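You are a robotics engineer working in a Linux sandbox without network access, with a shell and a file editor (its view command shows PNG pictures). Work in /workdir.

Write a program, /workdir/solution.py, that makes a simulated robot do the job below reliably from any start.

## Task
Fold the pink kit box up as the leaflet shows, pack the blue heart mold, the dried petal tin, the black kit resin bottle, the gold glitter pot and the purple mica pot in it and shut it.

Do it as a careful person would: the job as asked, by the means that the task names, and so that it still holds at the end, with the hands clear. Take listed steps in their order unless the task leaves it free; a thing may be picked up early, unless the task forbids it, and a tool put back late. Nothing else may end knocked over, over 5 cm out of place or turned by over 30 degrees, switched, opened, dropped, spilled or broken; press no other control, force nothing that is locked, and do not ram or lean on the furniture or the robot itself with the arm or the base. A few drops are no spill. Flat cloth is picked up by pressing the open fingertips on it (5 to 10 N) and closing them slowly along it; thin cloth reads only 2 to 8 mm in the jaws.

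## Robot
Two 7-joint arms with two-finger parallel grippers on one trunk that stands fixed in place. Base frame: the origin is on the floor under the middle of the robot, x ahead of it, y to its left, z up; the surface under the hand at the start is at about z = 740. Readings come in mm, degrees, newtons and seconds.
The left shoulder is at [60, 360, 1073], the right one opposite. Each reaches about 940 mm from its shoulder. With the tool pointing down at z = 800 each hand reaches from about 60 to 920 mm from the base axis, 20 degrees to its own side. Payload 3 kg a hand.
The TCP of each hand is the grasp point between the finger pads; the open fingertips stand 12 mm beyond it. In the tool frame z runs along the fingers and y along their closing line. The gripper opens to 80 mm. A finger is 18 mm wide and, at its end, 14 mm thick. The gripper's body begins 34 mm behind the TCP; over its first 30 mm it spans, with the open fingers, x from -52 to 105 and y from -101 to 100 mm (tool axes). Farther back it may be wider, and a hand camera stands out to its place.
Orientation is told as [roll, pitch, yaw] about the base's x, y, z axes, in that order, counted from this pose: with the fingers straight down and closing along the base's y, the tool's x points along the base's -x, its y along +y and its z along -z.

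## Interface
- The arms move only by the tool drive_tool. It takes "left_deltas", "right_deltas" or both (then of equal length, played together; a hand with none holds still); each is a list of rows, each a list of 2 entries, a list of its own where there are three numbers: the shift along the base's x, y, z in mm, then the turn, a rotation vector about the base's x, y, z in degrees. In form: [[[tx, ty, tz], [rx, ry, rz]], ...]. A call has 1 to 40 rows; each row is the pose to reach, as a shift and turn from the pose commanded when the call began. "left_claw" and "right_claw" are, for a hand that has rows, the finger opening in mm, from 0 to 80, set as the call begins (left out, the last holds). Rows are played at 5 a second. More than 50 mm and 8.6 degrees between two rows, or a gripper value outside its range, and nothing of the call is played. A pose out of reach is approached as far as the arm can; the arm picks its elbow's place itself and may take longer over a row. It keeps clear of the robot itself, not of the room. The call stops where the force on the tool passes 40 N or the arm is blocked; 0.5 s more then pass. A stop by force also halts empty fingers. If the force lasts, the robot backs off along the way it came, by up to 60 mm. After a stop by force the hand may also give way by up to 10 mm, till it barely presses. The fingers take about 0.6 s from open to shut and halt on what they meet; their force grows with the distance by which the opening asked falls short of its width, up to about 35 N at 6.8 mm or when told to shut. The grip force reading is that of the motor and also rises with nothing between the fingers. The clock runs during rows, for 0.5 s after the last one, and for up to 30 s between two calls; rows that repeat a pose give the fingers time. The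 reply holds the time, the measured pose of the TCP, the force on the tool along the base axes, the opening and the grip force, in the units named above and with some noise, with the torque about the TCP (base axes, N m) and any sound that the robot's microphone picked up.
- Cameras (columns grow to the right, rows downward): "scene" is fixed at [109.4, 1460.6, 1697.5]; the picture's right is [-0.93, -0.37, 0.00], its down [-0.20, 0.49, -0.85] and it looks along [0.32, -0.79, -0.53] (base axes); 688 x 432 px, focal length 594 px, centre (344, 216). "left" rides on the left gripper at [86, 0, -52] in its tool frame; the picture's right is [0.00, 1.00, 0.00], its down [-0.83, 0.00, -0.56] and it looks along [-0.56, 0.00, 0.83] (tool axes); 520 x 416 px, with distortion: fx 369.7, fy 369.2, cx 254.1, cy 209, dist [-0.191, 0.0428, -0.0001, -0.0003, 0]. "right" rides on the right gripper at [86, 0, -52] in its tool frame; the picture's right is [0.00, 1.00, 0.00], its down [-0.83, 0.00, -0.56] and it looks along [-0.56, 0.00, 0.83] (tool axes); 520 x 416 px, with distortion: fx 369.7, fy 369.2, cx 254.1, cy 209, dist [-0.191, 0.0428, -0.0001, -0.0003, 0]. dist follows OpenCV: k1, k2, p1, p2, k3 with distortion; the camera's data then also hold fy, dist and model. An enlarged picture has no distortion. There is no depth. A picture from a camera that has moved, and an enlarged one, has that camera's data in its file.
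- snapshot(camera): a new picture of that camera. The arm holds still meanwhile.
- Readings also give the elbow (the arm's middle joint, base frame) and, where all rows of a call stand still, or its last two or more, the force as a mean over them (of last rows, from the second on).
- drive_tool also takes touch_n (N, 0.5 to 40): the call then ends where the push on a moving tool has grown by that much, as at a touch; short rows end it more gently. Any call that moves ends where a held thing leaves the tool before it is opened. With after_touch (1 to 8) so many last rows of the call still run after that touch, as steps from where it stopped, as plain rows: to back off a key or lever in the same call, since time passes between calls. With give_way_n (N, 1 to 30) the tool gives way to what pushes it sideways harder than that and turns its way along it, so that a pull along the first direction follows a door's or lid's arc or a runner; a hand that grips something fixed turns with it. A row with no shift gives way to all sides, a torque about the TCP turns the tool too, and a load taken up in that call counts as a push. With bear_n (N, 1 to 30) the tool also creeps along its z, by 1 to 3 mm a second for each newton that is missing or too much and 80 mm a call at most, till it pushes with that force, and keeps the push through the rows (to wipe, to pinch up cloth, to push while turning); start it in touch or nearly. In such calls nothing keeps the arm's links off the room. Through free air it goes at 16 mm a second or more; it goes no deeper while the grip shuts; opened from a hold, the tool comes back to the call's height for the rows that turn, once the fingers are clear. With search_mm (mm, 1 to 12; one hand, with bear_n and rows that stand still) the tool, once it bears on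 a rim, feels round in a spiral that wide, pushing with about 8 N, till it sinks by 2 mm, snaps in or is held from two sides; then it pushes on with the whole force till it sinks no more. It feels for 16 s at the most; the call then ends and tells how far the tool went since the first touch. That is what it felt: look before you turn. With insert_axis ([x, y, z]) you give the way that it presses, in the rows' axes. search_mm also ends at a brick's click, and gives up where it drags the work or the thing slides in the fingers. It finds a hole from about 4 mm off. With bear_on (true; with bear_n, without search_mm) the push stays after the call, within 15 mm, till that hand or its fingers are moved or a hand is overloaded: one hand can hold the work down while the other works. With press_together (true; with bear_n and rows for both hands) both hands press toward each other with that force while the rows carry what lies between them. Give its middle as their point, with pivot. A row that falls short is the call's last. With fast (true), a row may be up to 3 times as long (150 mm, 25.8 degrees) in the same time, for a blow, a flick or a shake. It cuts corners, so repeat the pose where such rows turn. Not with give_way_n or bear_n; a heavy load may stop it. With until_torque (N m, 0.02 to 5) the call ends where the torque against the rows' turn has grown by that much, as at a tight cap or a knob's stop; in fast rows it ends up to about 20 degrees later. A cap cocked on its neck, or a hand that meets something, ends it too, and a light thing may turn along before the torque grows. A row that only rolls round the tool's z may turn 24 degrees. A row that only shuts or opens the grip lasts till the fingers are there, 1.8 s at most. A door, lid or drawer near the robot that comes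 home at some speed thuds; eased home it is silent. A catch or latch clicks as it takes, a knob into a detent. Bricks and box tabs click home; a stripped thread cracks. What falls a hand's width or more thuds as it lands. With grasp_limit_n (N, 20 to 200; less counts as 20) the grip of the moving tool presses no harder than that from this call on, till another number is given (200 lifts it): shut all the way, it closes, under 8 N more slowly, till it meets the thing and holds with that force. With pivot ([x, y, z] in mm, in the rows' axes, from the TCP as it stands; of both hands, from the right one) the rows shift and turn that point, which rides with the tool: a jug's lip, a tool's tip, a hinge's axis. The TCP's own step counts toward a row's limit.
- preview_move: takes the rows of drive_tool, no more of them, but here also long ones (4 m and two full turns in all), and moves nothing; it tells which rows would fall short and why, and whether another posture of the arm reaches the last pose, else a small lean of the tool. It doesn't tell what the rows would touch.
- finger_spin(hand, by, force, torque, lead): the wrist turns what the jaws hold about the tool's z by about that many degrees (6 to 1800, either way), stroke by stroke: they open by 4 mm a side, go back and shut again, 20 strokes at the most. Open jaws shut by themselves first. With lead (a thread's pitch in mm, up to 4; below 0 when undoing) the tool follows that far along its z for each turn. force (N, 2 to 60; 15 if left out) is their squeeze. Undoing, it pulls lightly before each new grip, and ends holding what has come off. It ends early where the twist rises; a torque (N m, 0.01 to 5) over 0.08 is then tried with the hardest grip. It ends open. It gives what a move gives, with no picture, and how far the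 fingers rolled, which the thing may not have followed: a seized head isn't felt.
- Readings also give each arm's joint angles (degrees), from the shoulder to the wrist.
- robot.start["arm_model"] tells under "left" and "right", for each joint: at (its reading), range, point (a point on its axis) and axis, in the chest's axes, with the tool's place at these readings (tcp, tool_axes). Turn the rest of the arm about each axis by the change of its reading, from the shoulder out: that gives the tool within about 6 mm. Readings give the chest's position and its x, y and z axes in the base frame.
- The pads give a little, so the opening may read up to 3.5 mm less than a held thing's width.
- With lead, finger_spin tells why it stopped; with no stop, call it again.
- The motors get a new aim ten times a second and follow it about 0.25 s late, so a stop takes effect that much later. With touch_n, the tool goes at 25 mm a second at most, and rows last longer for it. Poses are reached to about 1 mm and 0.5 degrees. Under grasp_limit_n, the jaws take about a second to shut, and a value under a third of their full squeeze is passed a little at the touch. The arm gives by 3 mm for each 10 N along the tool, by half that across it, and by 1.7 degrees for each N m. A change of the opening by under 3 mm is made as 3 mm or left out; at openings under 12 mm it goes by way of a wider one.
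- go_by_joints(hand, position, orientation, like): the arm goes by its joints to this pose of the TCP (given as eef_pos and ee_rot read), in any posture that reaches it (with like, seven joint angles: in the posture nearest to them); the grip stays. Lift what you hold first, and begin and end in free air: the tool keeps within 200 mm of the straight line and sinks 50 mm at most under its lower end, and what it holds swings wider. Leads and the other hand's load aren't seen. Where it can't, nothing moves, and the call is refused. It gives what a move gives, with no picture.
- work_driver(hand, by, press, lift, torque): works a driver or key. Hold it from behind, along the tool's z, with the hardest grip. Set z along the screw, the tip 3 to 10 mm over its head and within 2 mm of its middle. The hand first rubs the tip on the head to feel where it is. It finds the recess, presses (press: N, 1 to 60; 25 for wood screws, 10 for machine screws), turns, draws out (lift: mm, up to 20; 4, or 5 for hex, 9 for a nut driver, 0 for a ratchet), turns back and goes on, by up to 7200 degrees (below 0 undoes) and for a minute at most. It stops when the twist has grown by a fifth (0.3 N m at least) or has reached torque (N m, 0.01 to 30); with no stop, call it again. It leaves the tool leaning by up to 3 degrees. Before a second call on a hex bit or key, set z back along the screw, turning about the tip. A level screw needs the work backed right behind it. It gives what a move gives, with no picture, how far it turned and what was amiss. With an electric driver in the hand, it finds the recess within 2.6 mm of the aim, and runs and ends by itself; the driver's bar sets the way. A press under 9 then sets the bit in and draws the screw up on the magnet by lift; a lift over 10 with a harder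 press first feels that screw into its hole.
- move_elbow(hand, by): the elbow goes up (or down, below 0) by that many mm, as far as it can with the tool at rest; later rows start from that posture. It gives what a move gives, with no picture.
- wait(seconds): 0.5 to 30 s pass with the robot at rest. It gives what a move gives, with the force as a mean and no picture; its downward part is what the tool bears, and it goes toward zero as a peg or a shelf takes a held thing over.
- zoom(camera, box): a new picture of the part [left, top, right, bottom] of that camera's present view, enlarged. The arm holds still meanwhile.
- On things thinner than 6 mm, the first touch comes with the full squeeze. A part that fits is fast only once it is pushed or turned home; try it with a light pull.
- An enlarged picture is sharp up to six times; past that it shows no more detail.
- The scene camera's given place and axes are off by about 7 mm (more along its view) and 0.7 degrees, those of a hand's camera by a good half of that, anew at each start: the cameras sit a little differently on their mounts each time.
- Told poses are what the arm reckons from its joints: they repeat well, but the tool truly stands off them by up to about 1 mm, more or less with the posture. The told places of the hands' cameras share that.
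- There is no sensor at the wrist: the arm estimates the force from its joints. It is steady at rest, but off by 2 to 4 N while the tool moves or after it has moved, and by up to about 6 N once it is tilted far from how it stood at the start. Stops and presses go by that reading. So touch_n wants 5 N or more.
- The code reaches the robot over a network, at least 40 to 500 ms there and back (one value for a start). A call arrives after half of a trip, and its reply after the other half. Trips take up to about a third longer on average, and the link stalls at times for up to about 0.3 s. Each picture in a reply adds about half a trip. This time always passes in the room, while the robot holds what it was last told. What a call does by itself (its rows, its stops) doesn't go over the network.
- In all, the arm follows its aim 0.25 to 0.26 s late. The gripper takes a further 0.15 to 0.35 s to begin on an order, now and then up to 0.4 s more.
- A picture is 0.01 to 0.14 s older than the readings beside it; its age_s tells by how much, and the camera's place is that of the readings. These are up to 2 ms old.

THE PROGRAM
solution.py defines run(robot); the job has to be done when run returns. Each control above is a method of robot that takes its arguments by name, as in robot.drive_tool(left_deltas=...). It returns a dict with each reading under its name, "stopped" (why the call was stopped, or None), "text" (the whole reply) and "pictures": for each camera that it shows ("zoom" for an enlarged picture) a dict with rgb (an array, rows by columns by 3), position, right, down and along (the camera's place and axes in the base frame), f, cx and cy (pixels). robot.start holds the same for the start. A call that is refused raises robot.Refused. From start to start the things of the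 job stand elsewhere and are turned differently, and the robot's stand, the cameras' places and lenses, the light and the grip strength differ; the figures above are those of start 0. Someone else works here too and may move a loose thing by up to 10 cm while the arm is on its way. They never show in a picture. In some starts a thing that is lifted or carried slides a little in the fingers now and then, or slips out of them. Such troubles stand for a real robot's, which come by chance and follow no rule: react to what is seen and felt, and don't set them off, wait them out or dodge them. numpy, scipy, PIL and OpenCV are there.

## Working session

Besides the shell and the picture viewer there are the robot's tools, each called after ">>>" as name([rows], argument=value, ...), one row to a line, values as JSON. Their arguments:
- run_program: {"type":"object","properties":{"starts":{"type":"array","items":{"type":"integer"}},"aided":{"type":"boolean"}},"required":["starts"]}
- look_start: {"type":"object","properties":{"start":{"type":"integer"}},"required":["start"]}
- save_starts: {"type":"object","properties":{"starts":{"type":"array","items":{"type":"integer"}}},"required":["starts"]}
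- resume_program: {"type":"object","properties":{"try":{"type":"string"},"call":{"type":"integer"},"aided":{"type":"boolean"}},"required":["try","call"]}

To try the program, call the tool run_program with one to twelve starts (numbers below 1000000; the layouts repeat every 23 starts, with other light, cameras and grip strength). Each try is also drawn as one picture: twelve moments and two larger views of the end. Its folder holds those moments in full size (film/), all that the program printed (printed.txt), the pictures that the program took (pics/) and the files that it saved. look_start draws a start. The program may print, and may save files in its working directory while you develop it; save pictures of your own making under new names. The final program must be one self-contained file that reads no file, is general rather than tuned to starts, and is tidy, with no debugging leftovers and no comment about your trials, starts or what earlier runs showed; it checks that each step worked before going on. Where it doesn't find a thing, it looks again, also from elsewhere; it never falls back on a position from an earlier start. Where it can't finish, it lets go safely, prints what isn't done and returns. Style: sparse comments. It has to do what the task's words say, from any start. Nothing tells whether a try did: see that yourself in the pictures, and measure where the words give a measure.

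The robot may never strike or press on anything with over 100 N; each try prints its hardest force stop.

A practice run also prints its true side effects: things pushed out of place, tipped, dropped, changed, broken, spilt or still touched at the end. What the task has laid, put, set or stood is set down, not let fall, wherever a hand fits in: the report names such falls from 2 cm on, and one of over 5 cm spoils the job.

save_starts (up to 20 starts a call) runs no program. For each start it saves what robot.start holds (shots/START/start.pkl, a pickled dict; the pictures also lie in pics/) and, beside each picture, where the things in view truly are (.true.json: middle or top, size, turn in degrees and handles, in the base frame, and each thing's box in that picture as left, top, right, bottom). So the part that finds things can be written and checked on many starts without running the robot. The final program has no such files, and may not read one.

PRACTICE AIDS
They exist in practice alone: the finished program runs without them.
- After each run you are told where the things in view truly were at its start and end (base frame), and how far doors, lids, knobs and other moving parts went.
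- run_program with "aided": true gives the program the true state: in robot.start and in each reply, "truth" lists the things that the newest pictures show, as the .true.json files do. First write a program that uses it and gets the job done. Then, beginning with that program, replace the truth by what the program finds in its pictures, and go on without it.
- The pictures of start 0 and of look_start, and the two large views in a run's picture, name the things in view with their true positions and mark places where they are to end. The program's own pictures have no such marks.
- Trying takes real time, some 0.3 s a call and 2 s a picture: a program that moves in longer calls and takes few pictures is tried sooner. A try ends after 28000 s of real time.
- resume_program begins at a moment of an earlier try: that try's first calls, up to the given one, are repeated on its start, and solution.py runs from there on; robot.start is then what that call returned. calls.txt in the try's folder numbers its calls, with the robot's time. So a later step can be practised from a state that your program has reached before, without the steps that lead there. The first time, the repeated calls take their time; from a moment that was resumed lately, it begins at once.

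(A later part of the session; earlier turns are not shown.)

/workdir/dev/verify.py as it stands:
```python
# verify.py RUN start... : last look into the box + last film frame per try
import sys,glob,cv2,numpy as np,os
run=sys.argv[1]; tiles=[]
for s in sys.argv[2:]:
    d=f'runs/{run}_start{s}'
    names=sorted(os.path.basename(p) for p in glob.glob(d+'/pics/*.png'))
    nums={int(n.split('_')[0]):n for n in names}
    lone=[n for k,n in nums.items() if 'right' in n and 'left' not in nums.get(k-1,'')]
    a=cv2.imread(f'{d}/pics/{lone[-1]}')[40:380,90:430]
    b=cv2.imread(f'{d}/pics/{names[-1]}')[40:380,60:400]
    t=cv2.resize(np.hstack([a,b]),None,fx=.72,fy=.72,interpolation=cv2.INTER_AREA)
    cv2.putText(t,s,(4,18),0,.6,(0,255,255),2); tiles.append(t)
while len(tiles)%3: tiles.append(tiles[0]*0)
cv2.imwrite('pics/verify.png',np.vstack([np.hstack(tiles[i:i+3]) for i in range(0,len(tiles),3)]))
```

>>> run_program(starts=[164,165,166,167,168,169,170,171,172,173], aided=false)

```text
start 164: the program ran to its end; ended at 731 s after 284 calls; force stops 1, the hardest at 40 N; side effects: none; picture: runs/077_start164/film.png
truly, at the start (base frame, mm): pink kit box middle [605.0, 142.0, 741.0], turned 5.0 degrees; blue heart mold middle [798.0, -180.0, 757.0], turned -86.0 degrees; pink kit box inside top [605.0, 144.0, 743.0], turned 5.0 degrees; dried petal tin middle [670.0, -201.0, 757.0], turned -78.0 degrees; black kit resin bottle middle [779.0, -97.0, 758.0], turned -77.0 degrees; gold glitter pot middle [691.0, -112.0, 759.0], turned -71.0 degrees; purple mica pot middle [608.0, -132.0, 759.0], turned -89.0 degrees; pink kit box back wall middle [595.0, 255.0, 741.0], turned to -0.0 degrees (shut 90.0, open 0.0); pink kit box left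 side middle [487.0, 131.0, 741.0], turned to -0.0 degrees (shut 90.0, open 0.0); pink kit box right side middle [723.0, 153.0, 741.0], turned to 0.0 degrees (shut 90.0, open 0.0); pink kit box left back ear middle [477.0, 243.0, 741.0], turned to 0.0 degrees (shut 90.0, open 0.0); pink kit box right back ear middle [712.0, 265.0, 741.0], turned to 0.0 degrees (shut 90.0, open 0.0); pink kit box front wall middle [616.0, 30.0, 741.0], turned to -0.0 degrees (shut 90.0, open 0.0); pink kit box lid middle [585.0, 363.0, 741.0], turned to 0.0 degrees (shut 90.0, open 0.0); pink kit box wall top middle [619.0, 0.0, 741.0], turned to -0.0 degrees (shut 90.0, open 0.0); pink kit box left front ear middle [498.0, 19.0, 741.0], turned to -0.0 degrees (shut 90.0, open 0.0)
truly, at the end (base frame, mm): pink kit box middle [604.0, 85.0, 741.0], turned -8.0 degrees; pink kit box wall top middle [592.0, 2.0, 794.0], turned to 94.0 degrees (shut 90.0, open 0.0); pink kit box front wall middle [592.0, -1.0, 768.0], turned to 89.5 degrees (shut 90.0, open 0.0); pink kit box lid flap middle [593.0, 11.0, 771.0], turned to 86.9 degrees (shut 90.0, open 0.0); pink kit box inner wall middle [593.0, 6.0, 768.0], turned to 85.2 degrees (shut 90.0, open 0.0); pink kit box back wall middle [616.0, 172.0, 768.0], turned to 87.7 degrees (shut 90.0, open 0.0); pink kit box left lid wing middle [520.0, 101.0, 773.0], turned to 95.4 degrees (shut 90.0, open 0.0); pink kit box left side middle [513.0, 98.0, 768.0], turned to 89.8 degrees (shut 90.0, open 0.0); pink kit box lid middle [605.0, 92.0, 794.0], turned to 92.8 degrees (shut 90.0, open 0.0); pink kit box right lid wing middle [688.0, 77.0, 773.0], turned to 95.9 degrees (shut 90.0, open 0.0); kit goods board middle [703.0, -152.0, 744.0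], turned -81.0 degrees; pink kit box right side middle [695.0, 72.0, 768.0], turned to 89.7 degrees (shut 90.0, open 0.0)
truly, parts that move: pink kit box back wall turns from 90 (shut) to 0 (open) degrees: -0 at the start, -0.3 to 90.5 on the way, 87.7 at the end; pink kit box left side turns from 90 (shut) to 0 (open) degrees: -0 at the start, -0 to 159.8 on the way, 89.8 at the end; pink kit box right side turns from 90 (shut) to 0 (open) degrees: 0 at the start, 0 to 159.5 on the way, 89.7 at the end; pink kit box left back ear turns from 90 (shut) to 0 (open) degrees: 0 at the start, -75.1 to 171.6 on the way, 89.5 at the end; pink kit box right back ear turns from 90 (shut) to 0 (open) degrees: 0 at the start, -74 to 170.1 on the way, 89.5 at the end; pink kit box front wall turns from 90 (shut) to 0 (open) degrees: -0 at the start, -0 to 90.5 on the way, 89.5 at the end; pink kit box lid turns from 90 (shut) to 0 (open) degrees: 0 at the start, -0.9 to 92.8 on the way, 92.8 at the end; pink kit box wall top turns from 90 (shut) to 0 (open) degrees: -0 at the start, -0 to 134.8 on the way, 94 at the end

start 165: the program ran to its end; ended at 683 s after 287 calls; force stops 0; side effects: none; picture: runs/077_start165/film.png
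truly, at the start (base frame, mm): pink kit box middle [676.0, 185.0, 741.0], turned -9.0 degrees; blue heart mold middle [780.0, -215.0, 757.0], turned -106.0 degrees; pink kit box inside top [676.0, 187.0, 743.0], turned -9.0 degrees; dried petal tin middle [652.0, -191.0, 757.0], turned -98.0 degrees; black kit resin bottle middle [791.0, -130.0, 758.0], turned -97.0 degrees; gold glitter pot middle [703.0, -114.0, 759.0], turned -91.0 degrees; purple mica pot middle [618.0, -104.0, 759.0], turned -109.0 degrees; pink kit box left side middle [559.0, 204.0, 741.0], turned to 0.0 degrees (shut 90.0, open 0.0); pink kit box left back ear middle [577.0, 315.0, 741.0], turned to 0.0 degrees (shut 90.0, open 0.0); pink kit box left front ear middle [541.0, 93.0, 741.0], turned to -0.0 degrees (shut 90.0, open 0.0); pink kit box back wall middle [694.0, 297.0, 741.0], turned to -0.0 degrees (shut 90.0, open 0.0); pink kit box front wall middle [657.0, 74.0, 741.0], turned to -0.0 degrees (shut 90.0, open 0.0); pink kit box wall top middle [653.0, 44.0, 741.0], turned to -0.0 degrees (shut 90.0, open 0.0); pink kit box left lid wing middle [605.0, 424.0, 741.0], turned to 0.0 degrees (shut 90.0, open 0.0); pink kit box inner wall middle [648.0, 15.0, 741.0], turned to -0.0 degrees (shut 90.0, open 0.0); kit goods board middle [700.0, -156.0, 744.0], turned -101.0 degrees
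truly, at the end (base frame, mm): pink kit box middle [606.0, 84.0, 741.0], turned -8.0 degrees; pink kit box wall top middle [595.0, 1.0, 794.0], turned to 91.7 degrees (shut 90.0, open 0.0); pink kit box front wall middle [594.0, -3.0, 768.0], turned to 89.5 degrees (shut 90.0, open 0.0); pink kit box lid flap middle [596.0, 9.0, 771.0], turned to 87.0 degrees (shut 90.0, open 0.0); pink kit box inner wall middle [595.0, 5.0, 768.0], turned to 87.6 degrees (shut 90.0, open 0.0); pink kit box back wall middle [618.0, 170.0, 768.0], turned to 87.7 degrees (shut 90.0, open 0.0); pink kit box left lid wing middle [522.0, 99.0, 773.0], turned to 93.9 degrees (shut 90.0, open 0.0); pink kit box left side middle [515.0, 96.0, 768.0], turned to 89.4 degrees (shut 90.0, open 0.0); pink kit box lid middle [607.0, 91.0, 794.0], turned to 92.7 degrees (shut 90.0, open 0.0); kit goods board middle [700.0, -156.0, 744.0], turned -101.0 degrees; pink kit box right side middle [697.0, 71.0, 768.0], turned to 89.6 degrees (shut 90.0, open 0.0)
truly, parts that move: pink kit box left side turns from 90 (shut) to 0 (open) degrees: 0 at the start, 0 to 159.2 on the way, 89.4 at the end; pink kit box left back ear turns from 90 (shut) to 0 (open) degrees: 0 at the start, -73.1 to 172 on the way, 89.5 at the end; pink kit box left front ear turns from 90 (shut) to 0 (open) degrees: -0 at the start, -73.1 to 156.4 on the way, 89.6 at the end; pink kit box back wall turns from 90 (shut) to 0 (open) degrees: -0 at the start, -0.5 to 90.5 on the way, 87.7 at the end; pink kit box front wall turns from 90 (shut) to 0 (open) degrees: -0 at the start, -0 to 90.5 on the way, 89.5 at the end; pink kit box wall top turns from 90 (shut) to 0 (open) degrees: -0 at the start, -0 to 122.7 on the way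, 91.7 at the end; pink kit box left lid wing turns from 90 (shut) to 0 (open) degrees: 0 at the start, 0 to 172 on the way, 93.9 at the end; pink kit box inner wall turns from 90 (shut) to 0 (open) degrees: -0 at the start, -0 to 107.2 on the way, 87.6 at the end

start 166: the program ran to its end; ended at 639 s after 280 calls; force stops 0; side effects: none; picture: runs/077_start166/film.png
truly, at the start (base frame, mm): pink kit box middle [640.0, 183.0, 741.0], turned -6.0 degrees; blue heart mold middle [793.0, -162.0, 757.0], turned -76.0 degrees; pink kit box inside top [640.0, 184.0, 743.0], turned -6.0 degrees; dried petal tin middle [671.0, -206.0, 757.0], turned -68.0 degrees; black kit resin bottle middle [760.0, -84.0, 758.0], turned -67.0 degrees; gold glitter pot middle [675.0, -114.0, 759.0], turned -61.0 degrees; purple mica pot middle [597.0, -148.0, 759.0], turned -79.0 degrees; pink kit box right side middle [757.0, 170.0, 741.0], turned to 0.0 degrees (shut 90.0, open 0.0); pink kit box front wall middle [627.0, 70.0, 741.0], turned to -0.0 degrees (shut 90.0, open 0.0); pink kit box right front ear middle [745.0, 58.0, 741.0], turned to -0.0 degrees (shut 90.0, open 0.0); pink kit box wall top middle [624.0, 40.0, 741.0], turned to -0.0 degrees (shut 90.0, open 0.0); pink kit box back wall middle [652.0, 295.0, 741.0], turned to -0.0 degrees (shut 90.0, open 0.0); pink kit box right back ear middle [769.0, 282.0, 741.0], turned to 0.0 degrees (shut 90.0, open 0.0); pink kit box left side middle [522.0, 196.0, 741.0], turned to 0.0 degrees (shut 90.0, open 0.0); pink kit box inner wall middle [621.0, 11.0, 741.0], turned to -0.0 degrees (shut 90.0, open 0.0); pink kit box left front ear middle [510.0, 84.0, 741.0], turned to -0.0 degrees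 (shut 90.0, open 0.0)
truly, at the end (base frame, mm): pink kit box middle [604.0, 82.0, 741.0], turned -8.0 degrees; pink kit box wall top middle [593.0, -1.0, 794.0], turned to 91.6 degrees (shut 90.0, open 0.0); pink kit box front wall middle [592.0, -4.0, 768.0], turned to 89.5 degrees (shut 90.0, open 0.0); pink kit box lid flap middle [594.0, 7.0, 770.0], turned to 86.7 degrees (shut 90.0, open 0.0); pink kit box inner wall middle [593.0, 3.0, 768.0], turned to 87.6 degrees (shut 90.0, open 0.0); pink kit box back wall middle [616.0, 169.0, 768.0], turned to 87.7 degrees (shut 90.0, open 0.0); pink kit box left lid wing middle [520.0, 97.0, 773.0], turned to 94.3 degrees (shut 90.0, open 0.0); pink kit box left side middle [513.0, 94.0, 768.0], turned to 89.4 degrees (shut 90.0, open 0.0); pink kit box lid middle [605.0, 89.0, 793.0], turned to 93.1 degrees (shut 90.0, open 0.0); kit goods board middle [694.0, -152.0, 744.0], turned -71.0 degrees; pink kit box right side middle [695.0, 69.0, 768.0], turned to 89.4 degrees (shut 90.0, open 0.0)
truly, parts that move: pink kit box right side turns from 90 (shut) to 0 (open) degrees: 0 at the start, 0 to 159.4 on the way, 89.4 at the end; pink kit box front wall turns from 90 (shut) to 0 (open) degrees: -0 at the start, -0 to 90.5 on the way, 89.5 at the end; pink kit box right front ear turns from 90 (shut) to 0 (open) degrees: -0 at the start, -72.8 to 156 on the way, 89.6 at the end; pink kit box wall top turns from 90 (shut) to 0 (open) degrees: -0 at the start, -0 to 132.2 on the way, 91.6 at the end; pink kit box back wall turns from 90 (shut) to 0 (open) degrees: -0 at the start, -0.6 to 90.5 on the way, 87.7 at the end; pink kit box right back ear turns from 90 (shut) to 0 (open) degrees: 0 at the start,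 -72.8 to 171.2 on the way, 89.5 at the end; pink kit box left side turns from 90 (shut) to 0 (open) degrees: 0 at the start, 0 to 159.5 on the way, 89.4 at the end; pink kit box inner wall turns from 90 (shut) to 0 (open) degrees: -0 at the start, -1 to 109.2 on the way, 87.6 at the end

start 167: the program ran to its end; ended at 678 s after 278 calls; force stops 0; side effects: none; picture: runs/077_start167/film.png
truly, at the start (base frame, mm): pink kit box middle [674.0, 184.0, 741.0], turned 4.0 degrees; blue heart mold middle [799.0, -171.0, 757.0], turned -84.0 degrees; pink kit box inside top [674.0, 186.0, 743.0], turned 4.0 degrees; dried petal tin middle [671.0, -196.0, 757.0], turned -76.0 degrees; black kit resin bottle middle [778.0, -88.0, 758.0], turned -75.0 degrees; gold glitter pot middle [689.0, -105.0, 759.0], turned -69.0 degrees; purple mica pot middle [607.0, -128.0, 759.0], turned -87.0 degrees; pink kit box left side middle [556.0, 175.0, 741.0], turned to 0.0 degrees (shut 90.0, open 0.0); pink kit box left back ear middle [548.0, 288.0, 741.0], turned to 0.0 degrees (shut 90.0, open 0.0); pink kit box back wall middle [666.0, 297.0, 741.0], turned to -0.0 degrees (shut 90.0, open 0.0); pink kit box left front ear middle [565.0, 63.0, 741.0], turned to -0.0 degrees (shut 90.0, open 0.0); pink kit box front wall middle [682.0, 71.0, 741.0], turned to -0.0 degrees (shut 90.0, open 0.0); pink kit box left lid wing middle [550.0, 400.0, 741.0], turned to 0.0 degrees (shut 90.0, open 0.0); pink kit box wall top middle [685.0, 41.0, 741.0], turned to -0.0 degrees (shut 90.0, open 0.0); pink kit box right side middle [792.0, 193.0, 741.0], turned to 0.0 degrees (shut 90.0, open 0.0); pink kit box lid middle [658.0, 405.0, 741.0], turned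 to 0.0 degrees (shut 90.0, open 0.0)
truly, at the end (base frame, mm): pink kit box middle [608.0, 84.0, 741.0], turned -8.0 degrees; pink kit box wall top middle [596.0, 1.0, 794.0], turned to 91.4 degrees (shut 90.0, open 0.0); pink kit box front wall middle [596.0, -2.0, 768.0], turned to 89.5 degrees (shut 90.0, open 0.0); pink kit box lid flap middle [597.0, 9.0, 772.0], turned to 87.3 degrees (shut 90.0, open 0.0); pink kit box inner wall middle [597.0, 5.0, 768.0], turned to 87.8 degrees (shut 90.0, open 0.0); pink kit box back wall middle [620.0, 171.0, 768.0], turned to 87.6 degrees (shut 90.0, open 0.0); pink kit box left lid wing middle [524.0, 100.0, 774.0], turned to 94.2 degrees (shut 90.0, open 0.0); pink kit box lid middle [609.0, 91.0, 794.0], turned to 92.4 degrees (shut 90.0, open 0.0); pink kit box left side middle [517.0, 97.0, 768.0], turned to 89.3 degrees (shut 90.0, open 0.0); kit goods board middle [702.0, -146.0, 744.0], turned -79.0 degrees; pink kit box right side middle [699.0, 71.0, 768.0], turned to 89.3 degrees (shut 90.0, open 0.0); kit box leaflet middle [1010.0, 236.0, 873.0], turned -90.0 degrees
truly, parts that move: pink kit box left side turns from 90 (shut) to 0 (open) degrees: 0 at the start, 0 to 159.5 on the way, 89.3 at the end; pink kit box left back ear turns from 90 (shut) to 0 (open) degrees: 0 at the start, -73.7 to 172 on the way, 89.5 at the end; pink kit box back wall turns from 90 (shut) to 0 (open) degrees: -0 at the start, -0.4 to 90.5 on the way, 87.6 at the end; pink kit box left front ear turns from 90 (shut) to 0 (open) degrees: -0 at the start, -73.7 to 157.2 on the way, 89.6 at the end; pink kit box front wall turns from 90 (shut) to 0 (open) degrees: -0 at the start, -0 to 90.6 on the way, 89.5 at the end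; pink kit box left lid wing turns from 90 (shut) to 0 (open) degrees: 0 at the start, 0 to 172 on the way, 94.2 at the end; pink kit box wall top turns from 90 (shut) to 0 (open) degrees: -0 at the start, -0 to 133.6 on the way, 91.4 at the end; pink kit box right side turns from 90 (shut) to 0 (open) degrees: 0 at the start, 0 to 159.6 on the way, 89.3 at the end

start 168: the program ran to its end; ended at 650 s after 279 calls; force stops 0; side effects: none; picture: runs/077_start168/film.png
truly, at the start (base frame, mm): pink kit box middle [624.0, 202.0, 741.0], turned 15.0 degrees; blue heart mold middle [760.0, -177.0, 757.0], turned -88.0 degrees; pink kit box inside top [624.0, 204.0, 743.0], turned 15.0 degrees; dried petal tin middle [631.0, -192.0, 757.0], turned -80.0 degrees; black kit resin bottle middle [745.0, -93.0, 758.0], turned -79.0 degrees; gold glitter pot middle [656.0, -104.0, 759.0], turned -73.0 degrees; purple mica pot middle [572.0, -119.0, 759.0], turned -91.0 degrees; kit goods board middle [665.0, -145.0, 744.0], turned -83.0 degrees; pink kit box left back ear middle [481.0, 281.0, 741.0], turned to 0.0 degrees (shut 90.0, open 0.0); pink kit box left side middle [510.0, 172.0, 741.0], turned to 0.0 degrees (shut 90.0, open 0.0); pink kit box back wall middle [595.0, 312.0, 741.0], turned to -0.0 degrees (shut 90.0, open 0.0); pink kit box left lid wing middle [462.0, 392.0, 741.0], turned to 0.0 degrees (shut 90.0, open 0.0); pink kit box lid middle [567.0, 416.0, 741.0], turned to -0.0 degrees (shut 90.0, open 0.0); pink kit box left front ear middle [539.0, 63.0, 741.0], turned to -0.0 degrees (shut 90.0, open 0.0); pink kit box front wall middle [653.0, 93.0, 741.0], turned to -0.0 degrees (shut 90.0, open 0.0); pink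 kit box right back ear middle [709.0, 342.0, 741.0], turned to 0.0 degrees (shut 90.0, open 0.0)
truly, at the end (base frame, mm): pink kit box wall top middle [595.0, 0.0, 794.0], turned to 93.3 degrees (shut 90.0, open 0.0); pink kit box front wall middle [594.0, -3.0, 768.0], turned to 89.5 degrees (shut 90.0, open 0.0); pink kit box inner wall middle [595.0, 4.0, 768.0], turned to 86.0 degrees (shut 90.0, open 0.0); pink kit box lid flap middle [596.0, 8.0, 768.0], turned to 86.1 degrees (shut 90.0, open 0.0); pink kit box back wall middle [615.0, 170.0, 768.0], turned to 87.7 degrees (shut 90.0, open 0.0); pink kit box left lid wing middle [520.0, 98.0, 772.0], turned to 94.1 degrees (shut 90.0, open 0.0); pink kit box left side middle [514.0, 94.0, 768.0], turned to 89.6 degrees (shut 90.0, open 0.0); pink kit box lid middle [606.0, 90.0, 792.0], turned to 93.7 degrees (shut 90.0, open 0.0); kit goods board middle [665.0, -145.0, 744.0], turned -83.0 degrees; pink kit box right side middle [696.0, 72.0, 768.0], turned to 89.6 degrees (shut 90.0, open 0.0); kit box leaflet middle [997.0, 186.0, 873.0], turned -97.0 degrees
truly, parts that move: pink kit box left back ear turns from 90 (shut) to 0 (open) degrees: 0 at the start, -73.4 to 172 on the way, 89.5 at the end; pink kit box left side turns from 90 (shut) to 0 (open) degrees: 0 at the start, 0 to 159.6 on the way, 89.6 at the end; pink kit box back wall turns from 90 (shut) to 0 (open) degrees: -0 at the start, -0.3 to 90.5 on the way, 87.7 at the end; pink kit box left lid wing turns from 90 (shut) to 0 (open) degrees: 0 at the start, 0 to 172 on the way, 94.1 at the end; pink kit box lid turns from 90 (shut) to 0 (open) degrees: -0 at the start, -1 to 93.7 on the way, 93.7 at the end; pink kit box left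 front ear turns from 90 (shut) to 0 (open) degrees: -0 at the start, -73.5 to 156.6 on the way, 89.6 at the end; pink kit box front wall turns from 90 (shut) to 0 (open) degrees: -0 at the start, -0 to 90.5 on the way, 89.5 at the end; pink kit box right back ear turns from 90 (shut) to 0 (open) degrees: 0 at the start, -72.3 to 172 on the way, 89.5 at the end

start 169: the program ran to its end; ended at 767 s after 289 calls; force stops 0; side effects: none; picture: runs/077_start169/film.png
truly, at the start (base frame, mm): pink kit box middle [652.0, 160.0, 741.0], turned -31.0 degrees; blue heart mold middle [786.0, -189.0, 757.0], turned -89.0 degrees; pink kit box inside top [653.0, 162.0, 743.0], turned -31.0 degrees; dried petal tin middle [657.0, -202.0, 757.0], turned -81.0 degrees; black kit resin bottle middle [772.0, -105.0, 758.0], turned -80.0 degrees; gold glitter pot middle [682.0, -114.0, 759.0], turned -74.0 degrees; purple mica pot middle [599.0, -129.0, 759.0], turned -92.0 degrees; pink kit box left side middle [551.0, 222.0, 741.0], turned to 0.0 degrees (shut 90.0, open 0.0); pink kit box left back ear middle [610.0, 318.0, 741.0], turned to 0.0 degrees (shut 90.0, open 0.0); pink kit box left front ear middle [493.0, 126.0, 741.0], turned to -0.0 degrees (shut 90.0, open 0.0); pink kit box back wall middle [711.0, 257.0, 741.0], turned to -0.0 degrees (shut 90.0, open 0.0); pink kit box front wall middle [593.0, 64.0, 741.0], turned to -0.0 degrees (shut 90.0, open 0.0); pink kit box left lid wing middle [677.0, 408.0, 741.0], turned to 0.0 degrees (shut 90.0, open 0.0); pink kit box wall top middle [578.0, 38.0, 741.0], turned to -0.0 degrees (shut 90.0, open 0.0); pink kit box lid middle [767.0, 349.0, 741.0], turned to 0.0 degrees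 (shut 90.0, open 0.0); pink kit box inner wall middle [562.0, 13.0, 741.0], turned to -0.0 degrees (shut 90.0, open 0.0)
truly, at the end (base frame, mm): pink kit box wall top middle [595.0, 0.0, 794.0], turned to 93.2 degrees (shut 90.0, open 0.0); pink kit box front wall middle [594.0, -4.0, 768.0], turned to 89.5 degrees (shut 90.0, open 0.0); pink kit box inner wall middle [596.0, 3.0, 768.0], turned to 86.0 degrees (shut 90.0, open 0.0); pink kit box lid flap middle [596.0, 8.0, 769.0], turned to 86.3 degrees (shut 90.0, open 0.0); pink kit box back wall middle [620.0, 169.0, 768.0], turned to 87.7 degrees (shut 90.0, open 0.0); pink kit box left lid wing middle [524.0, 99.0, 772.0], turned to 95.9 degrees (shut 90.0, open 0.0); pink kit box left side middle [517.0, 96.0, 768.0], turned to 89.9 degrees (shut 90.0, open 0.0); pink kit box lid middle [608.0, 89.0, 793.0], turned to 93.5 degrees (shut 90.0, open 0.0); kit goods board middle [692.0, -156.0, 744.0], turned -84.0 degrees; pink kit box right side middle [698.0, 69.0, 768.0], turned to 89.8 degrees (shut 90.0, open 0.0); kit box leaflet middle [1018.0, 238.0, 873.0], turned -99.0 degrees
truly, parts that move: pink kit box left side turns from 90 (shut) to 0 (open) degrees: 0 at the start, 0 to 160 on the way, 89.9 at the end; pink kit box left back ear turns from 90 (shut) to 0 (open) degrees: 0 at the start, -74.9 to 171.6 on the way, 89.5 at the end; pink kit box left front ear turns from 90 (shut) to 0 (open) degrees: -0 at the start, -75 to 157.1 on the way, 89.6 at the end; pink kit box back wall turns from 90 (shut) to 0 (open) degrees: -0 at the start, -0.1 to 90.5 on the way, 87.7 at the end; pink kit box front wall turns from 90 (shut) to 0 (open) degrees: -0 at the start, -0 to 90.5 on the way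, 89.5 at the end; pink kit box left lid wing turns from 90 (shut) to 0 (open) degrees: 0 at the start, 0 to 172 on the way, 95.9 at the end; pink kit box wall top turns from 90 (shut) to 0 (open) degrees: -0 at the start, -0 to 131.4 on the way, 93.2 at the end; pink kit box lid turns from 90 (shut) to 0 (open) degrees: 0 at the start, -0.9 to 93.5 on the way, 93.5 at the end

start 170: the program ran to its end; ended at 670 s after 291 calls; force stops 0; side effects: none; picture: runs/077_start170/film.png
truly, at the start (base frame, mm): pink kit box middle [670.0, 193.0, 741.0], turned 31.0 degrees; blue heart mold middle [800.0, -147.0, 757.0], turned -68.0 degrees; pink kit box inside top [669.0, 195.0, 743.0], turned 31.0 degrees; dried petal tin middle [685.0, -206.0, 757.0], turned -60.0 degrees; black kit resin bottle middle [757.0, -74.0, 758.0], turned -59.0 degrees; gold glitter pot middle [677.0, -115.0, 759.0], turned -53.0 degrees; purple mica pot middle [604.0, -159.0, 759.0], turned -71.0 degrees; pink kit box back wall middle [612.0, 291.0, 741.0], turned to -0.0 degrees (shut 90.0, open 0.0); pink kit box left side middle [569.0, 133.0, 741.0], turned to 0.0 degrees (shut 90.0, open 0.0); pink kit box left back ear middle [511.0, 229.0, 741.0], turned to 0.0 degrees (shut 90.0, open 0.0); pink kit box right side middle [772.0, 254.0, 741.0], turned to -0.0 degrees (shut 90.0, open 0.0); pink kit box right back ear middle [714.0, 350.0, 741.0], turned to 0.0 degrees (shut 90.0, open 0.0); pink kit box lid middle [557.0, 383.0, 741.0], turned to -0.0 degrees (shut 90.0, open 0.0); pink kit box front wall middle [728.0, 96.0, 741.0], turned to -0.0 degrees (shut 90.0, open 0.0); pink kit box left lid wing middle [463.0, 331.0, 741.0], turned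 to 0.0 degrees (shut 90.0, open 0.0); pink kit box left front ear middle [627.0, 36.0, 741.0], turned to -0.0 degrees (shut 90.0, open 0.0)
truly, at the end (base frame, mm): pink kit box middle [608.0, 79.0, 741.0], turned -8.0 degrees; pink kit box wall top middle [596.0, -4.0, 795.0], turned to 84.3 degrees (shut 90.0, open 0.0); pink kit box front wall middle [596.0, -7.0, 768.0], turned to 89.5 degrees (shut 90.0, open 0.0); pink kit box lid flap middle [597.0, 4.0, 771.0], turned to 87.3 degrees (shut 90.0, open 0.0); pink kit box inner wall middle [597.0, 0.0, 769.0], turned to 94.9 degrees (shut 90.0, open 0.0); pink kit box back wall middle [620.0, 165.0, 768.0], turned to 87.8 degrees (shut 90.0, open 0.0); pink kit box left lid wing middle [524.0, 94.0, 773.0], turned to 93.9 degrees (shut 90.0, open 0.0); pink kit box left side middle [517.0, 91.0, 768.0], turned to 89.3 degrees (shut 90.0, open 0.0); pink kit box lid middle [609.0, 86.0, 794.0], turned to 92.5 degrees (shut 90.0, open 0.0); kit goods board middle [700.0, -150.0, 744.0], turned -63.0 degrees; pink kit box right side middle [699.0, 66.0, 768.0], turned to 89.3 degrees (shut 90.0, open 0.0)
truly, parts that move: pink kit box back wall turns from 90 (shut) to 0 (open) degrees: -0 at the start, -1.4 to 90.5 on the way, 87.8 at the end; pink kit box left side turns from 90 (shut) to 0 (open) degrees: 0 at the start, 0 to 159.5 on the way, 89.3 at the end; pink kit box left back ear turns from 90 (shut) to 0 (open) degrees: 0 at the start, -73 to 172 on the way, 89.8 at the end; pink kit box right side turns from 90 (shut) to 0 (open) degrees: -0 at the start, -0 to 159.7 on the way, 89.3 at the end; pink kit box right back ear turns from 90 (shut) to 0 (open) degrees: 0 at the start, -73.5 to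 172 on the way, 89.8 at the end; pink kit box lid turns from 90 (shut) to 0 (open) degrees: -0 at the start, -0.9 to 92.5 on the way, 92.5 at the end; pink kit box front wall turns from 90 (shut) to 0 (open) degrees: -0 at the start, -0 to 90.5 on the way, 89.5 at the end; pink kit box left lid wing turns from 90 (shut) to 0 (open) degrees: 0 at the start, 0 to 172 on the way, 93.9 at the end

start 171: the program ran to its end; ended at 658 s after 279 calls; force stops 1, the hardest at 40 N; side effects: none; picture: runs/077_start171/film.png
truly, at the start (base frame, mm): pink kit box middle [637.0, 213.0, 741.0], turned 0.0 degrees; blue heart mold middle [782.0, -201.0, 757.0], turned -103.0 degrees; pink kit box inside top [637.0, 215.0, 743.0], turned 0.0 degrees; dried petal tin middle [654.0, -182.0, 757.0], turned -95.0 degrees; black kit resin bottle middle [790.0, -116.0, 758.0], turned -94.0 degrees; gold glitter pot middle [701.0, -103.0, 759.0], turned -88.0 degrees; purple mica pot middle [616.0, -97.0, 759.0], turned -106.0 degrees; pink kit box left side middle [519.0, 214.0, 741.0], turned to 0.0 degrees (shut 90.0, open 0.0); pink kit box left front ear middle [519.0, 101.0, 741.0], turned to -0.0 degrees (shut 90.0, open 0.0); pink kit box front wall middle [637.0, 100.0, 741.0], turned to -0.0 degrees (shut 90.0, open 0.0); pink kit box wall top middle [637.0, 70.0, 741.0], turned to -0.0 degrees (shut 90.0, open 0.0); kit goods board middle [700.0, -146.0, 744.0], turned -98.0 degrees; pink kit box inner wall middle [636.0, 41.0, 741.0], turned to -0.0 degrees (shut 90.0, open 0.0); pink kit box left back ear middle [519.0, 326.0, 741.0], turned to 0.0 degrees (shut 90.0, open 0.0); pink kit box back wall middle [637.0, 327.0, 741.0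], turned to -0.0 degrees (shut 90.0, open 0.0); pink kit box right side middle [755.0, 213.0, 741.0], turned to 0.0 degrees (shut 90.0, open 0.0)
truly, at the end (base frame, mm): pink kit box middle [608.0, 81.0, 741.0], turned -8.0 degrees; pink kit box wall top middle [597.0, -2.0, 794.0], turned to 91.6 degrees (shut 90.0, open 0.0); pink kit box front wall middle [596.0, -5.0, 768.0], turned to 89.5 degrees (shut 90.0, open 0.0); pink kit box inner wall middle [597.0, 2.0, 768.0], turned to 87.6 degrees (shut 90.0, open 0.0); pink kit box lid flap middle [598.0, 7.0, 770.0], turned to 86.6 degrees (shut 90.0, open 0.0); pink kit box back wall middle [620.0, 168.0, 768.0], turned to 87.7 degrees (shut 90.0, open 0.0); pink kit box left lid wing middle [524.0, 97.0, 773.0], turned to 94.5 degrees (shut 90.0, open 0.0); pink kit box left side middle [517.0, 94.0, 768.0], turned to 89.4 degrees (shut 90.0, open 0.0); pink kit box lid middle [609.0, 88.0, 793.0], turned to 93.2 degrees (shut 90.0, open 0.0); kit goods board middle [700.0, -146.0, 744.0], turned -98.0 degrees; pink kit box right side middle [699.0, 68.0, 768.0], turned to 89.4 degrees (shut 90.0, open 0.0)
truly, parts that move: pink kit box left side turns from 90 (shut) to 0 (open) degrees: 0 at the start, 0 to 159.7 on the way, 89.4 at the end; pink kit box left front ear turns from 90 (shut) to 0 (open) degrees: -0 at the start, -73.9 to 156.8 on the way, 89.6 at the end; pink kit box front wall turns from 90 (shut) to 0 (open) degrees: -0 at the start, -0 to 90.5 on the way, 89.5 at the end; pink kit box wall top turns from 90 (shut) to 0 (open) degrees: -0 at the start, -0 to 133.3 on the way, 91.6 at the end; pink kit box inner wall turns from 90 (shut) to 0 (open) degrees: -0 at the start, -1.2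 to 107.1 on the way, 87.6 at the end; pink kit box left back ear turns from 90 (shut) to 0 (open) degrees: 0 at the start, -73.8 to 172 on the way, 89.5 at the end; pink kit box back wall turns from 90 (shut) to 0 (open) degrees: -0 at the start, -0.4 to 90.5 on the way, 87.7 at the end; pink kit box right side turns from 90 (shut) to 0 (open) degrees: 0 at the start, 0 to 159.7 on the way, 89.4 at the end

start 172: the program ran to its end; ended at 658 s after 284 calls; force stops 0; side effects: none; picture: runs/077_start172/film.png
truly, at the start (base frame, mm): pink kit box middle [636.0, 217.0, 741.0], turned 12.0 degrees; blue heart mold middle [779.0, -188.0, 757.0], turned -93.0 degrees; pink kit box inside top [636.0, 219.0, 743.0], turned 12.0 degrees; dried petal tin middle [649.0, -194.0, 757.0], turned -85.0 degrees; black kit resin bottle middle [771.0, -103.0, 758.0], turned -84.0 degrees; gold glitter pot middle [681.0, -107.0, 759.0], turned -78.0 degrees; purple mica pot middle [596.0, -117.0, 759.0], turned -96.0 degrees; pink kit box left side middle [520.0, 192.0, 741.0], turned to 0.0 degrees (shut 90.0, open 0.0); pink kit box left front ear middle [544.0, 82.0, 741.0], turned to -0.0 degrees (shut 90.0, open 0.0); pink kit box left back ear middle [497.0, 302.0, 741.0], turned to 0.0 degrees (shut 90.0, open 0.0); pink kit box front wall middle [660.0, 106.0, 741.0], turned to -0.0 degrees (shut 90.0, open 0.0); pink kit box wall top middle [666.0, 77.0, 741.0], turned to -0.0 degrees (shut 90.0, open 0.0); pink kit box back wall middle [612.0, 328.0, 741.0], turned to -0.0 degrees (shut 90.0, open 0.0); kit goods board middle [688.0, -149.0, 744.0], turned -88.0 degrees; pink kit box inner wall middle [672.0, 48.0, 741.0], turned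 to -0.0 degrees (shut 90.0, open 0.0); pink kit box left lid wing middle [483.0, 414.0, 741.0], turned to 0.0 degrees (shut 90.0, open 0.0)
truly, at the end (base frame, mm): pink kit box middle [609.0, 84.0, 741.0], turned -7.0 degrees; pink kit box wall top middle [598.0, 2.0, 794.0], turned to 91.2 degrees (shut 90.0, open 0.0); pink kit box front wall middle [598.0, -2.0, 768.0], turned to 89.5 degrees (shut 90.0, open 0.0); pink kit box lid flap middle [599.0, 9.0, 771.0], turned to 87.5 degrees (shut 90.0, open 0.0); pink kit box inner wall middle [599.0, 5.0, 768.0], turned to 88.0 degrees (shut 90.0, open 0.0); pink kit box back wall middle [620.0, 171.0, 768.0], turned to 88.2 degrees (shut 90.0, open 0.0); pink kit box left lid wing middle [524.0, 98.0, 773.0], turned to 94.2 degrees (shut 90.0, open 0.0); pink kit box left side middle [518.0, 96.0, 768.0], turned to 89.3 degrees (shut 90.0, open 0.0); pink kit box lid middle [610.0, 91.0, 794.0], turned to 92.3 degrees (shut 90.0, open 0.0); kit goods board middle [688.0, -149.0, 744.0], turned -88.0 degrees; pink kit box right lid wing middle [694.0, 77.0, 773.0], turned to 95.1 degrees (shut 90.0, open 0.0); pink kit box right side middle [700.0, 73.0, 768.0], turned to 89.3 degrees (shut 90.0, open 0.0); kit box leaflet middle [1001.0, 208.0, 873.0], turned -75.0 degrees
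truly, parts that move: pink kit box left side turns from 90 (shut) to 0 (open) degrees: 0 at the start, 0 to 159.4 on the way, 89.3 at the end; pink kit box left front ear turns from 90 (shut) to 0 (open) degrees: -0 at the start, -72.8 to 155.9 on the way, 89.6 at the end; pink kit box left back ear turns from 90 (shut) to 0 (open) degrees: 0 at the start, -72.8 to 171.9 on the way, 89.5 at the end; pink kit box front wall turns from 90 (shut) to 0 (open) degrees: -0 at the start, -0 to 90.5 on the way, 89.5 at the end; pink kit box wall top turns from 90 (shut) to 0 (open) degrees: -0 at the start, -0 to 133 on the way, 91.2 at the end; pink kit box back wall turns from 90 (shut) to 0 (open) degrees: -0 at the start, -0.8 to 90.5 on the way, 88.2 at the end; pink kit box inner wall turns from 90 (shut) to 0 (open) degrees: -0 at the start, -0.5 to 105.4 on the way, 88 at the end; pink kit box left lid wing turns from 90 (shut) to 0 (open) degrees: 0 at the start, 0 to 172 on the way, 94.2 at the end

start 173: the program ran to its end; ended at 660 s after 290 calls; force stops 0; side effects: none; picture: runs/077_start173/film.png
truly, at the start (base frame, mm): pink kit box middle [617.0, 198.0, 741.0], turned -15.0 degrees; blue heart mold middle [748.0, -191.0, 757.0], turned -96.0 degrees; pink kit box inside top [618.0, 200.0, 743.0], turned -15.0 degrees; dried petal tin middle [618.0, -190.0, 757.0], turned -88.0 degrees; black kit resin bottle middle [744.0, -106.0, 758.0], turned -87.0 degrees; gold glitter pot middle [654.0, -105.0, 759.0], turned -81.0 degrees; purple mica pot middle [569.0, -110.0, 759.0], turned -99.0 degrees; pink kit box left side middle [503.0, 229.0, 741.0], turned to -0.0 degrees (shut 90.0, open 0.0); pink kit box back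 wall middle [647.0, 308.0, 741.0], turned to -0.0 degrees (shut 90.0, open 0.0); pink kit box left back ear middle [533.0, 337.0, 741.0], turned to 0.0 degrees (shut 90.0, open 0.0); pink kit box front wall middle [588.0, 89.0, 741.0], turned to -0.0 degrees (shut 90.0, open 0.0); pink kit box left front ear middle [474.0, 120.0, 741.0], turned to -0.0 degrees (shut 90.0, open 0.0); pink kit box wall top middle [580.0, 60.0, 741.0], turned to -0.0 degrees (shut 90.0, open 0.0); pink kit box right side middle [732.0, 168.0, 741.0], turned to 0.0 degrees (shut 90.0, open 0.0); pink kit box inner wall middle [573.0, 31.0, 741.0], turned to -0.0 degrees (shut 90.0, open 0.0); pink kit box right back ear middle [761.0, 276.0, 741.0], turned to 0.0 degrees (shut 90.0, open 0.0)
truly, at the end (base frame, mm): pink kit box middle [607.0, 85.0, 741.0], turned -8.0 degrees; pink kit box wall top middle [595.0, 2.0, 794.0], turned to 91.2 degrees (shut 90.0, open 0.0); pink kit box front wall middle [594.0, -1.0, 768.0], turned to 89.5 degrees (shut 90.0, open 0.0); pink kit box inner wall middle [595.0, 6.0, 768.0], turned to 88.1 degrees (shut 90.0, open 0.0); pink kit box lid flap middle [596.0, 10.0, 770.0], turned to 86.7 degrees (shut 90.0, open 0.0); pink kit box back wall middle [619.0, 172.0, 768.0], turned to 87.9 degrees (shut 90.0, open 0.0); pink kit box left lid wing middle [522.0, 101.0, 773.0], turned to 94.0 degrees (shut 90.0, open 0.0); pink kit box left side middle [516.0, 98.0, 768.0], turned to 89.4 degrees (shut 90.0, open 0.0); pink kit box lid middle [608.0, 92.0, 793.0], turned to 93.1 degrees (shut 90.0, open 0.0); kit goods board middle [659.0, -147.0, 744.0], turned -91.0 degrees; pink kit box right lid wing middle [691.0, 77.0, 773.0], turned to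 94.8 degrees (shut 90.0, open 0.0); pink kit box right side middle [697.0, 72.0, 768.0], turned to 89.4 degrees (shut 90.0, open 0.0); kit box leaflet middle [998.0, 192.0, 873.0], turned -96.0 degrees
truly, parts that move: pink kit box left side turns from 90 (shut) to 0 (open) degrees: -0 at the start, -0 to 159.7 on the way, 89.4 at the end; pink kit box back wall turns from 90 (shut) to 0 (open) degrees: -0 at the start, -0.5 to 90.5 on the way, 87.9 at the end; pink kit box left back ear turns from 90 (shut) to 0 (open) degrees: 0 at the start, -74.2 to 171.1 on the way, 89.5 at the end; pink kit box front wall turns from 90 (shut) to 0 (open) degrees: -0 at the start, -0 to 90.5 on the way, 89.5 at the end; pink kit box left front ear turns from 90 (shut) to 0 (open) degrees: -0 at the start, -74.2 to 157.6 on the way, 89.6 at the end; pink kit box wall top turns from 90 (shut) to 0 (open) degrees: -0 at the start, -0 to 133 on the way, 91.2 at the end; pink kit box right side turns from 90 (shut) to 0 (open) degrees: 0 at the start, 0 to 158.9 on the way, 89.4 at the end; pink kit box inner wall turns from 90 (shut) to 0 (open) degrees: -0 at the start, -0.5 to 102.3 on the way, 88.1 at the end
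```

```bash
cd /workdir; python3 dev/verify.py 077 164 165 166 167 168 169 170 171 172 173; cmp solution.py runs/077_start164/solution.py && echo identical; cat runs/07[347]_start*/printed.txt | cut -c1-60 | sort | uniq -c
```

```text
identical
      1 Stopped while raising a side wall: stopped in row 4 (right h
      2 Stopped while raising a side wall: stopped in row 5 (right h
      1 Stopped while raising a side wall: stopped in row 6 (right h
      1 The black kit resin bottle slipped out of the fingers.
      2 The blue heart mold slipped out of the fingers.
      3 The dried petal tin slipped out of the fingers.
```

View /workdir/pics/verify.png

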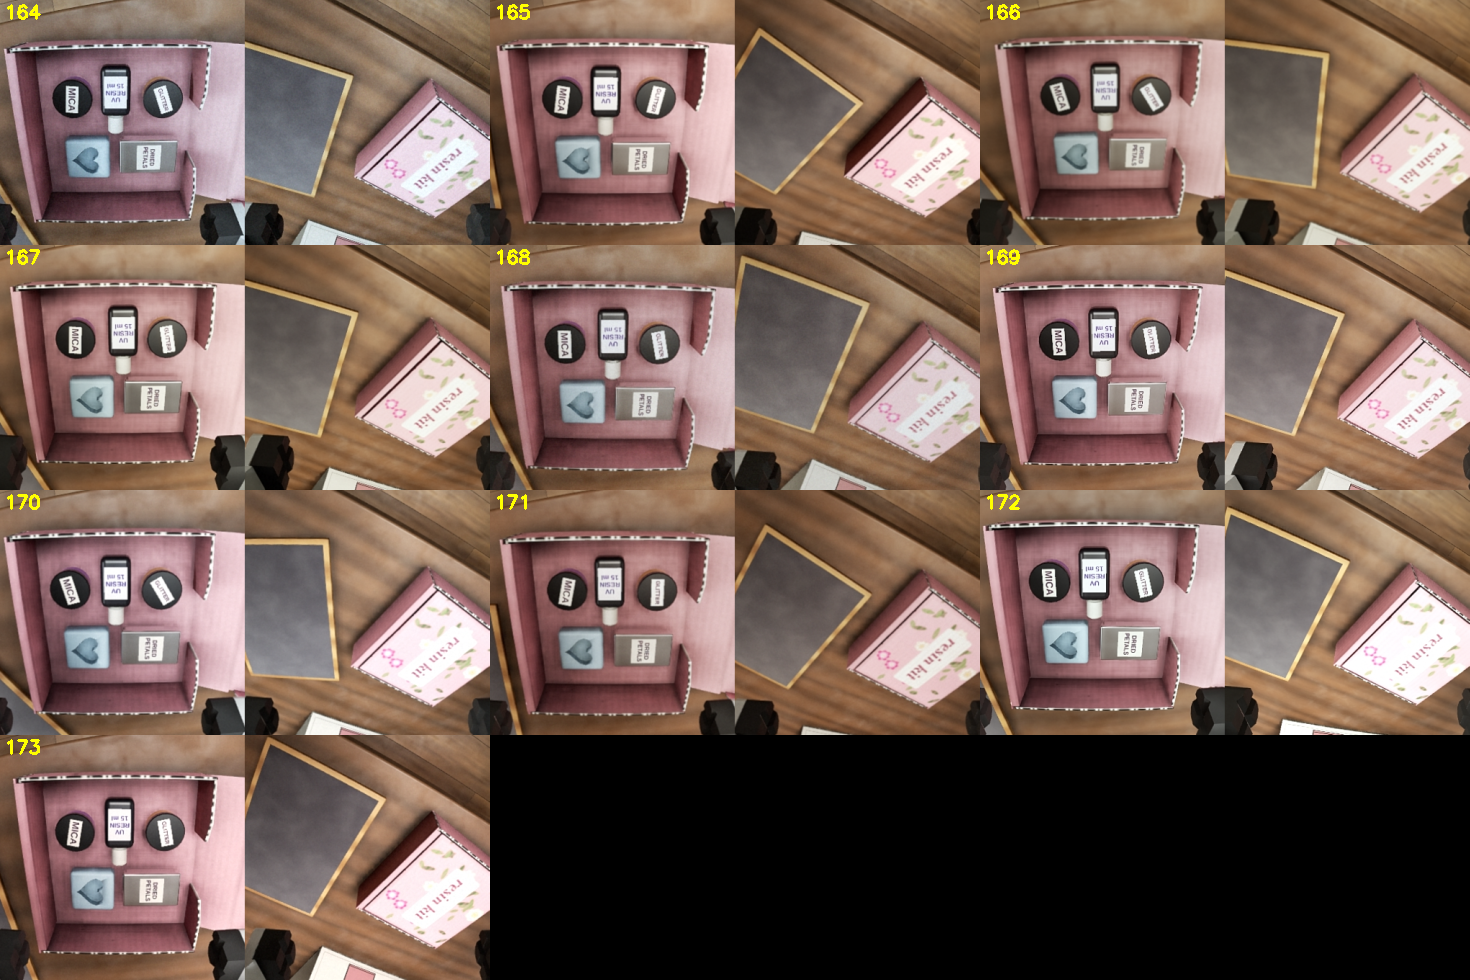

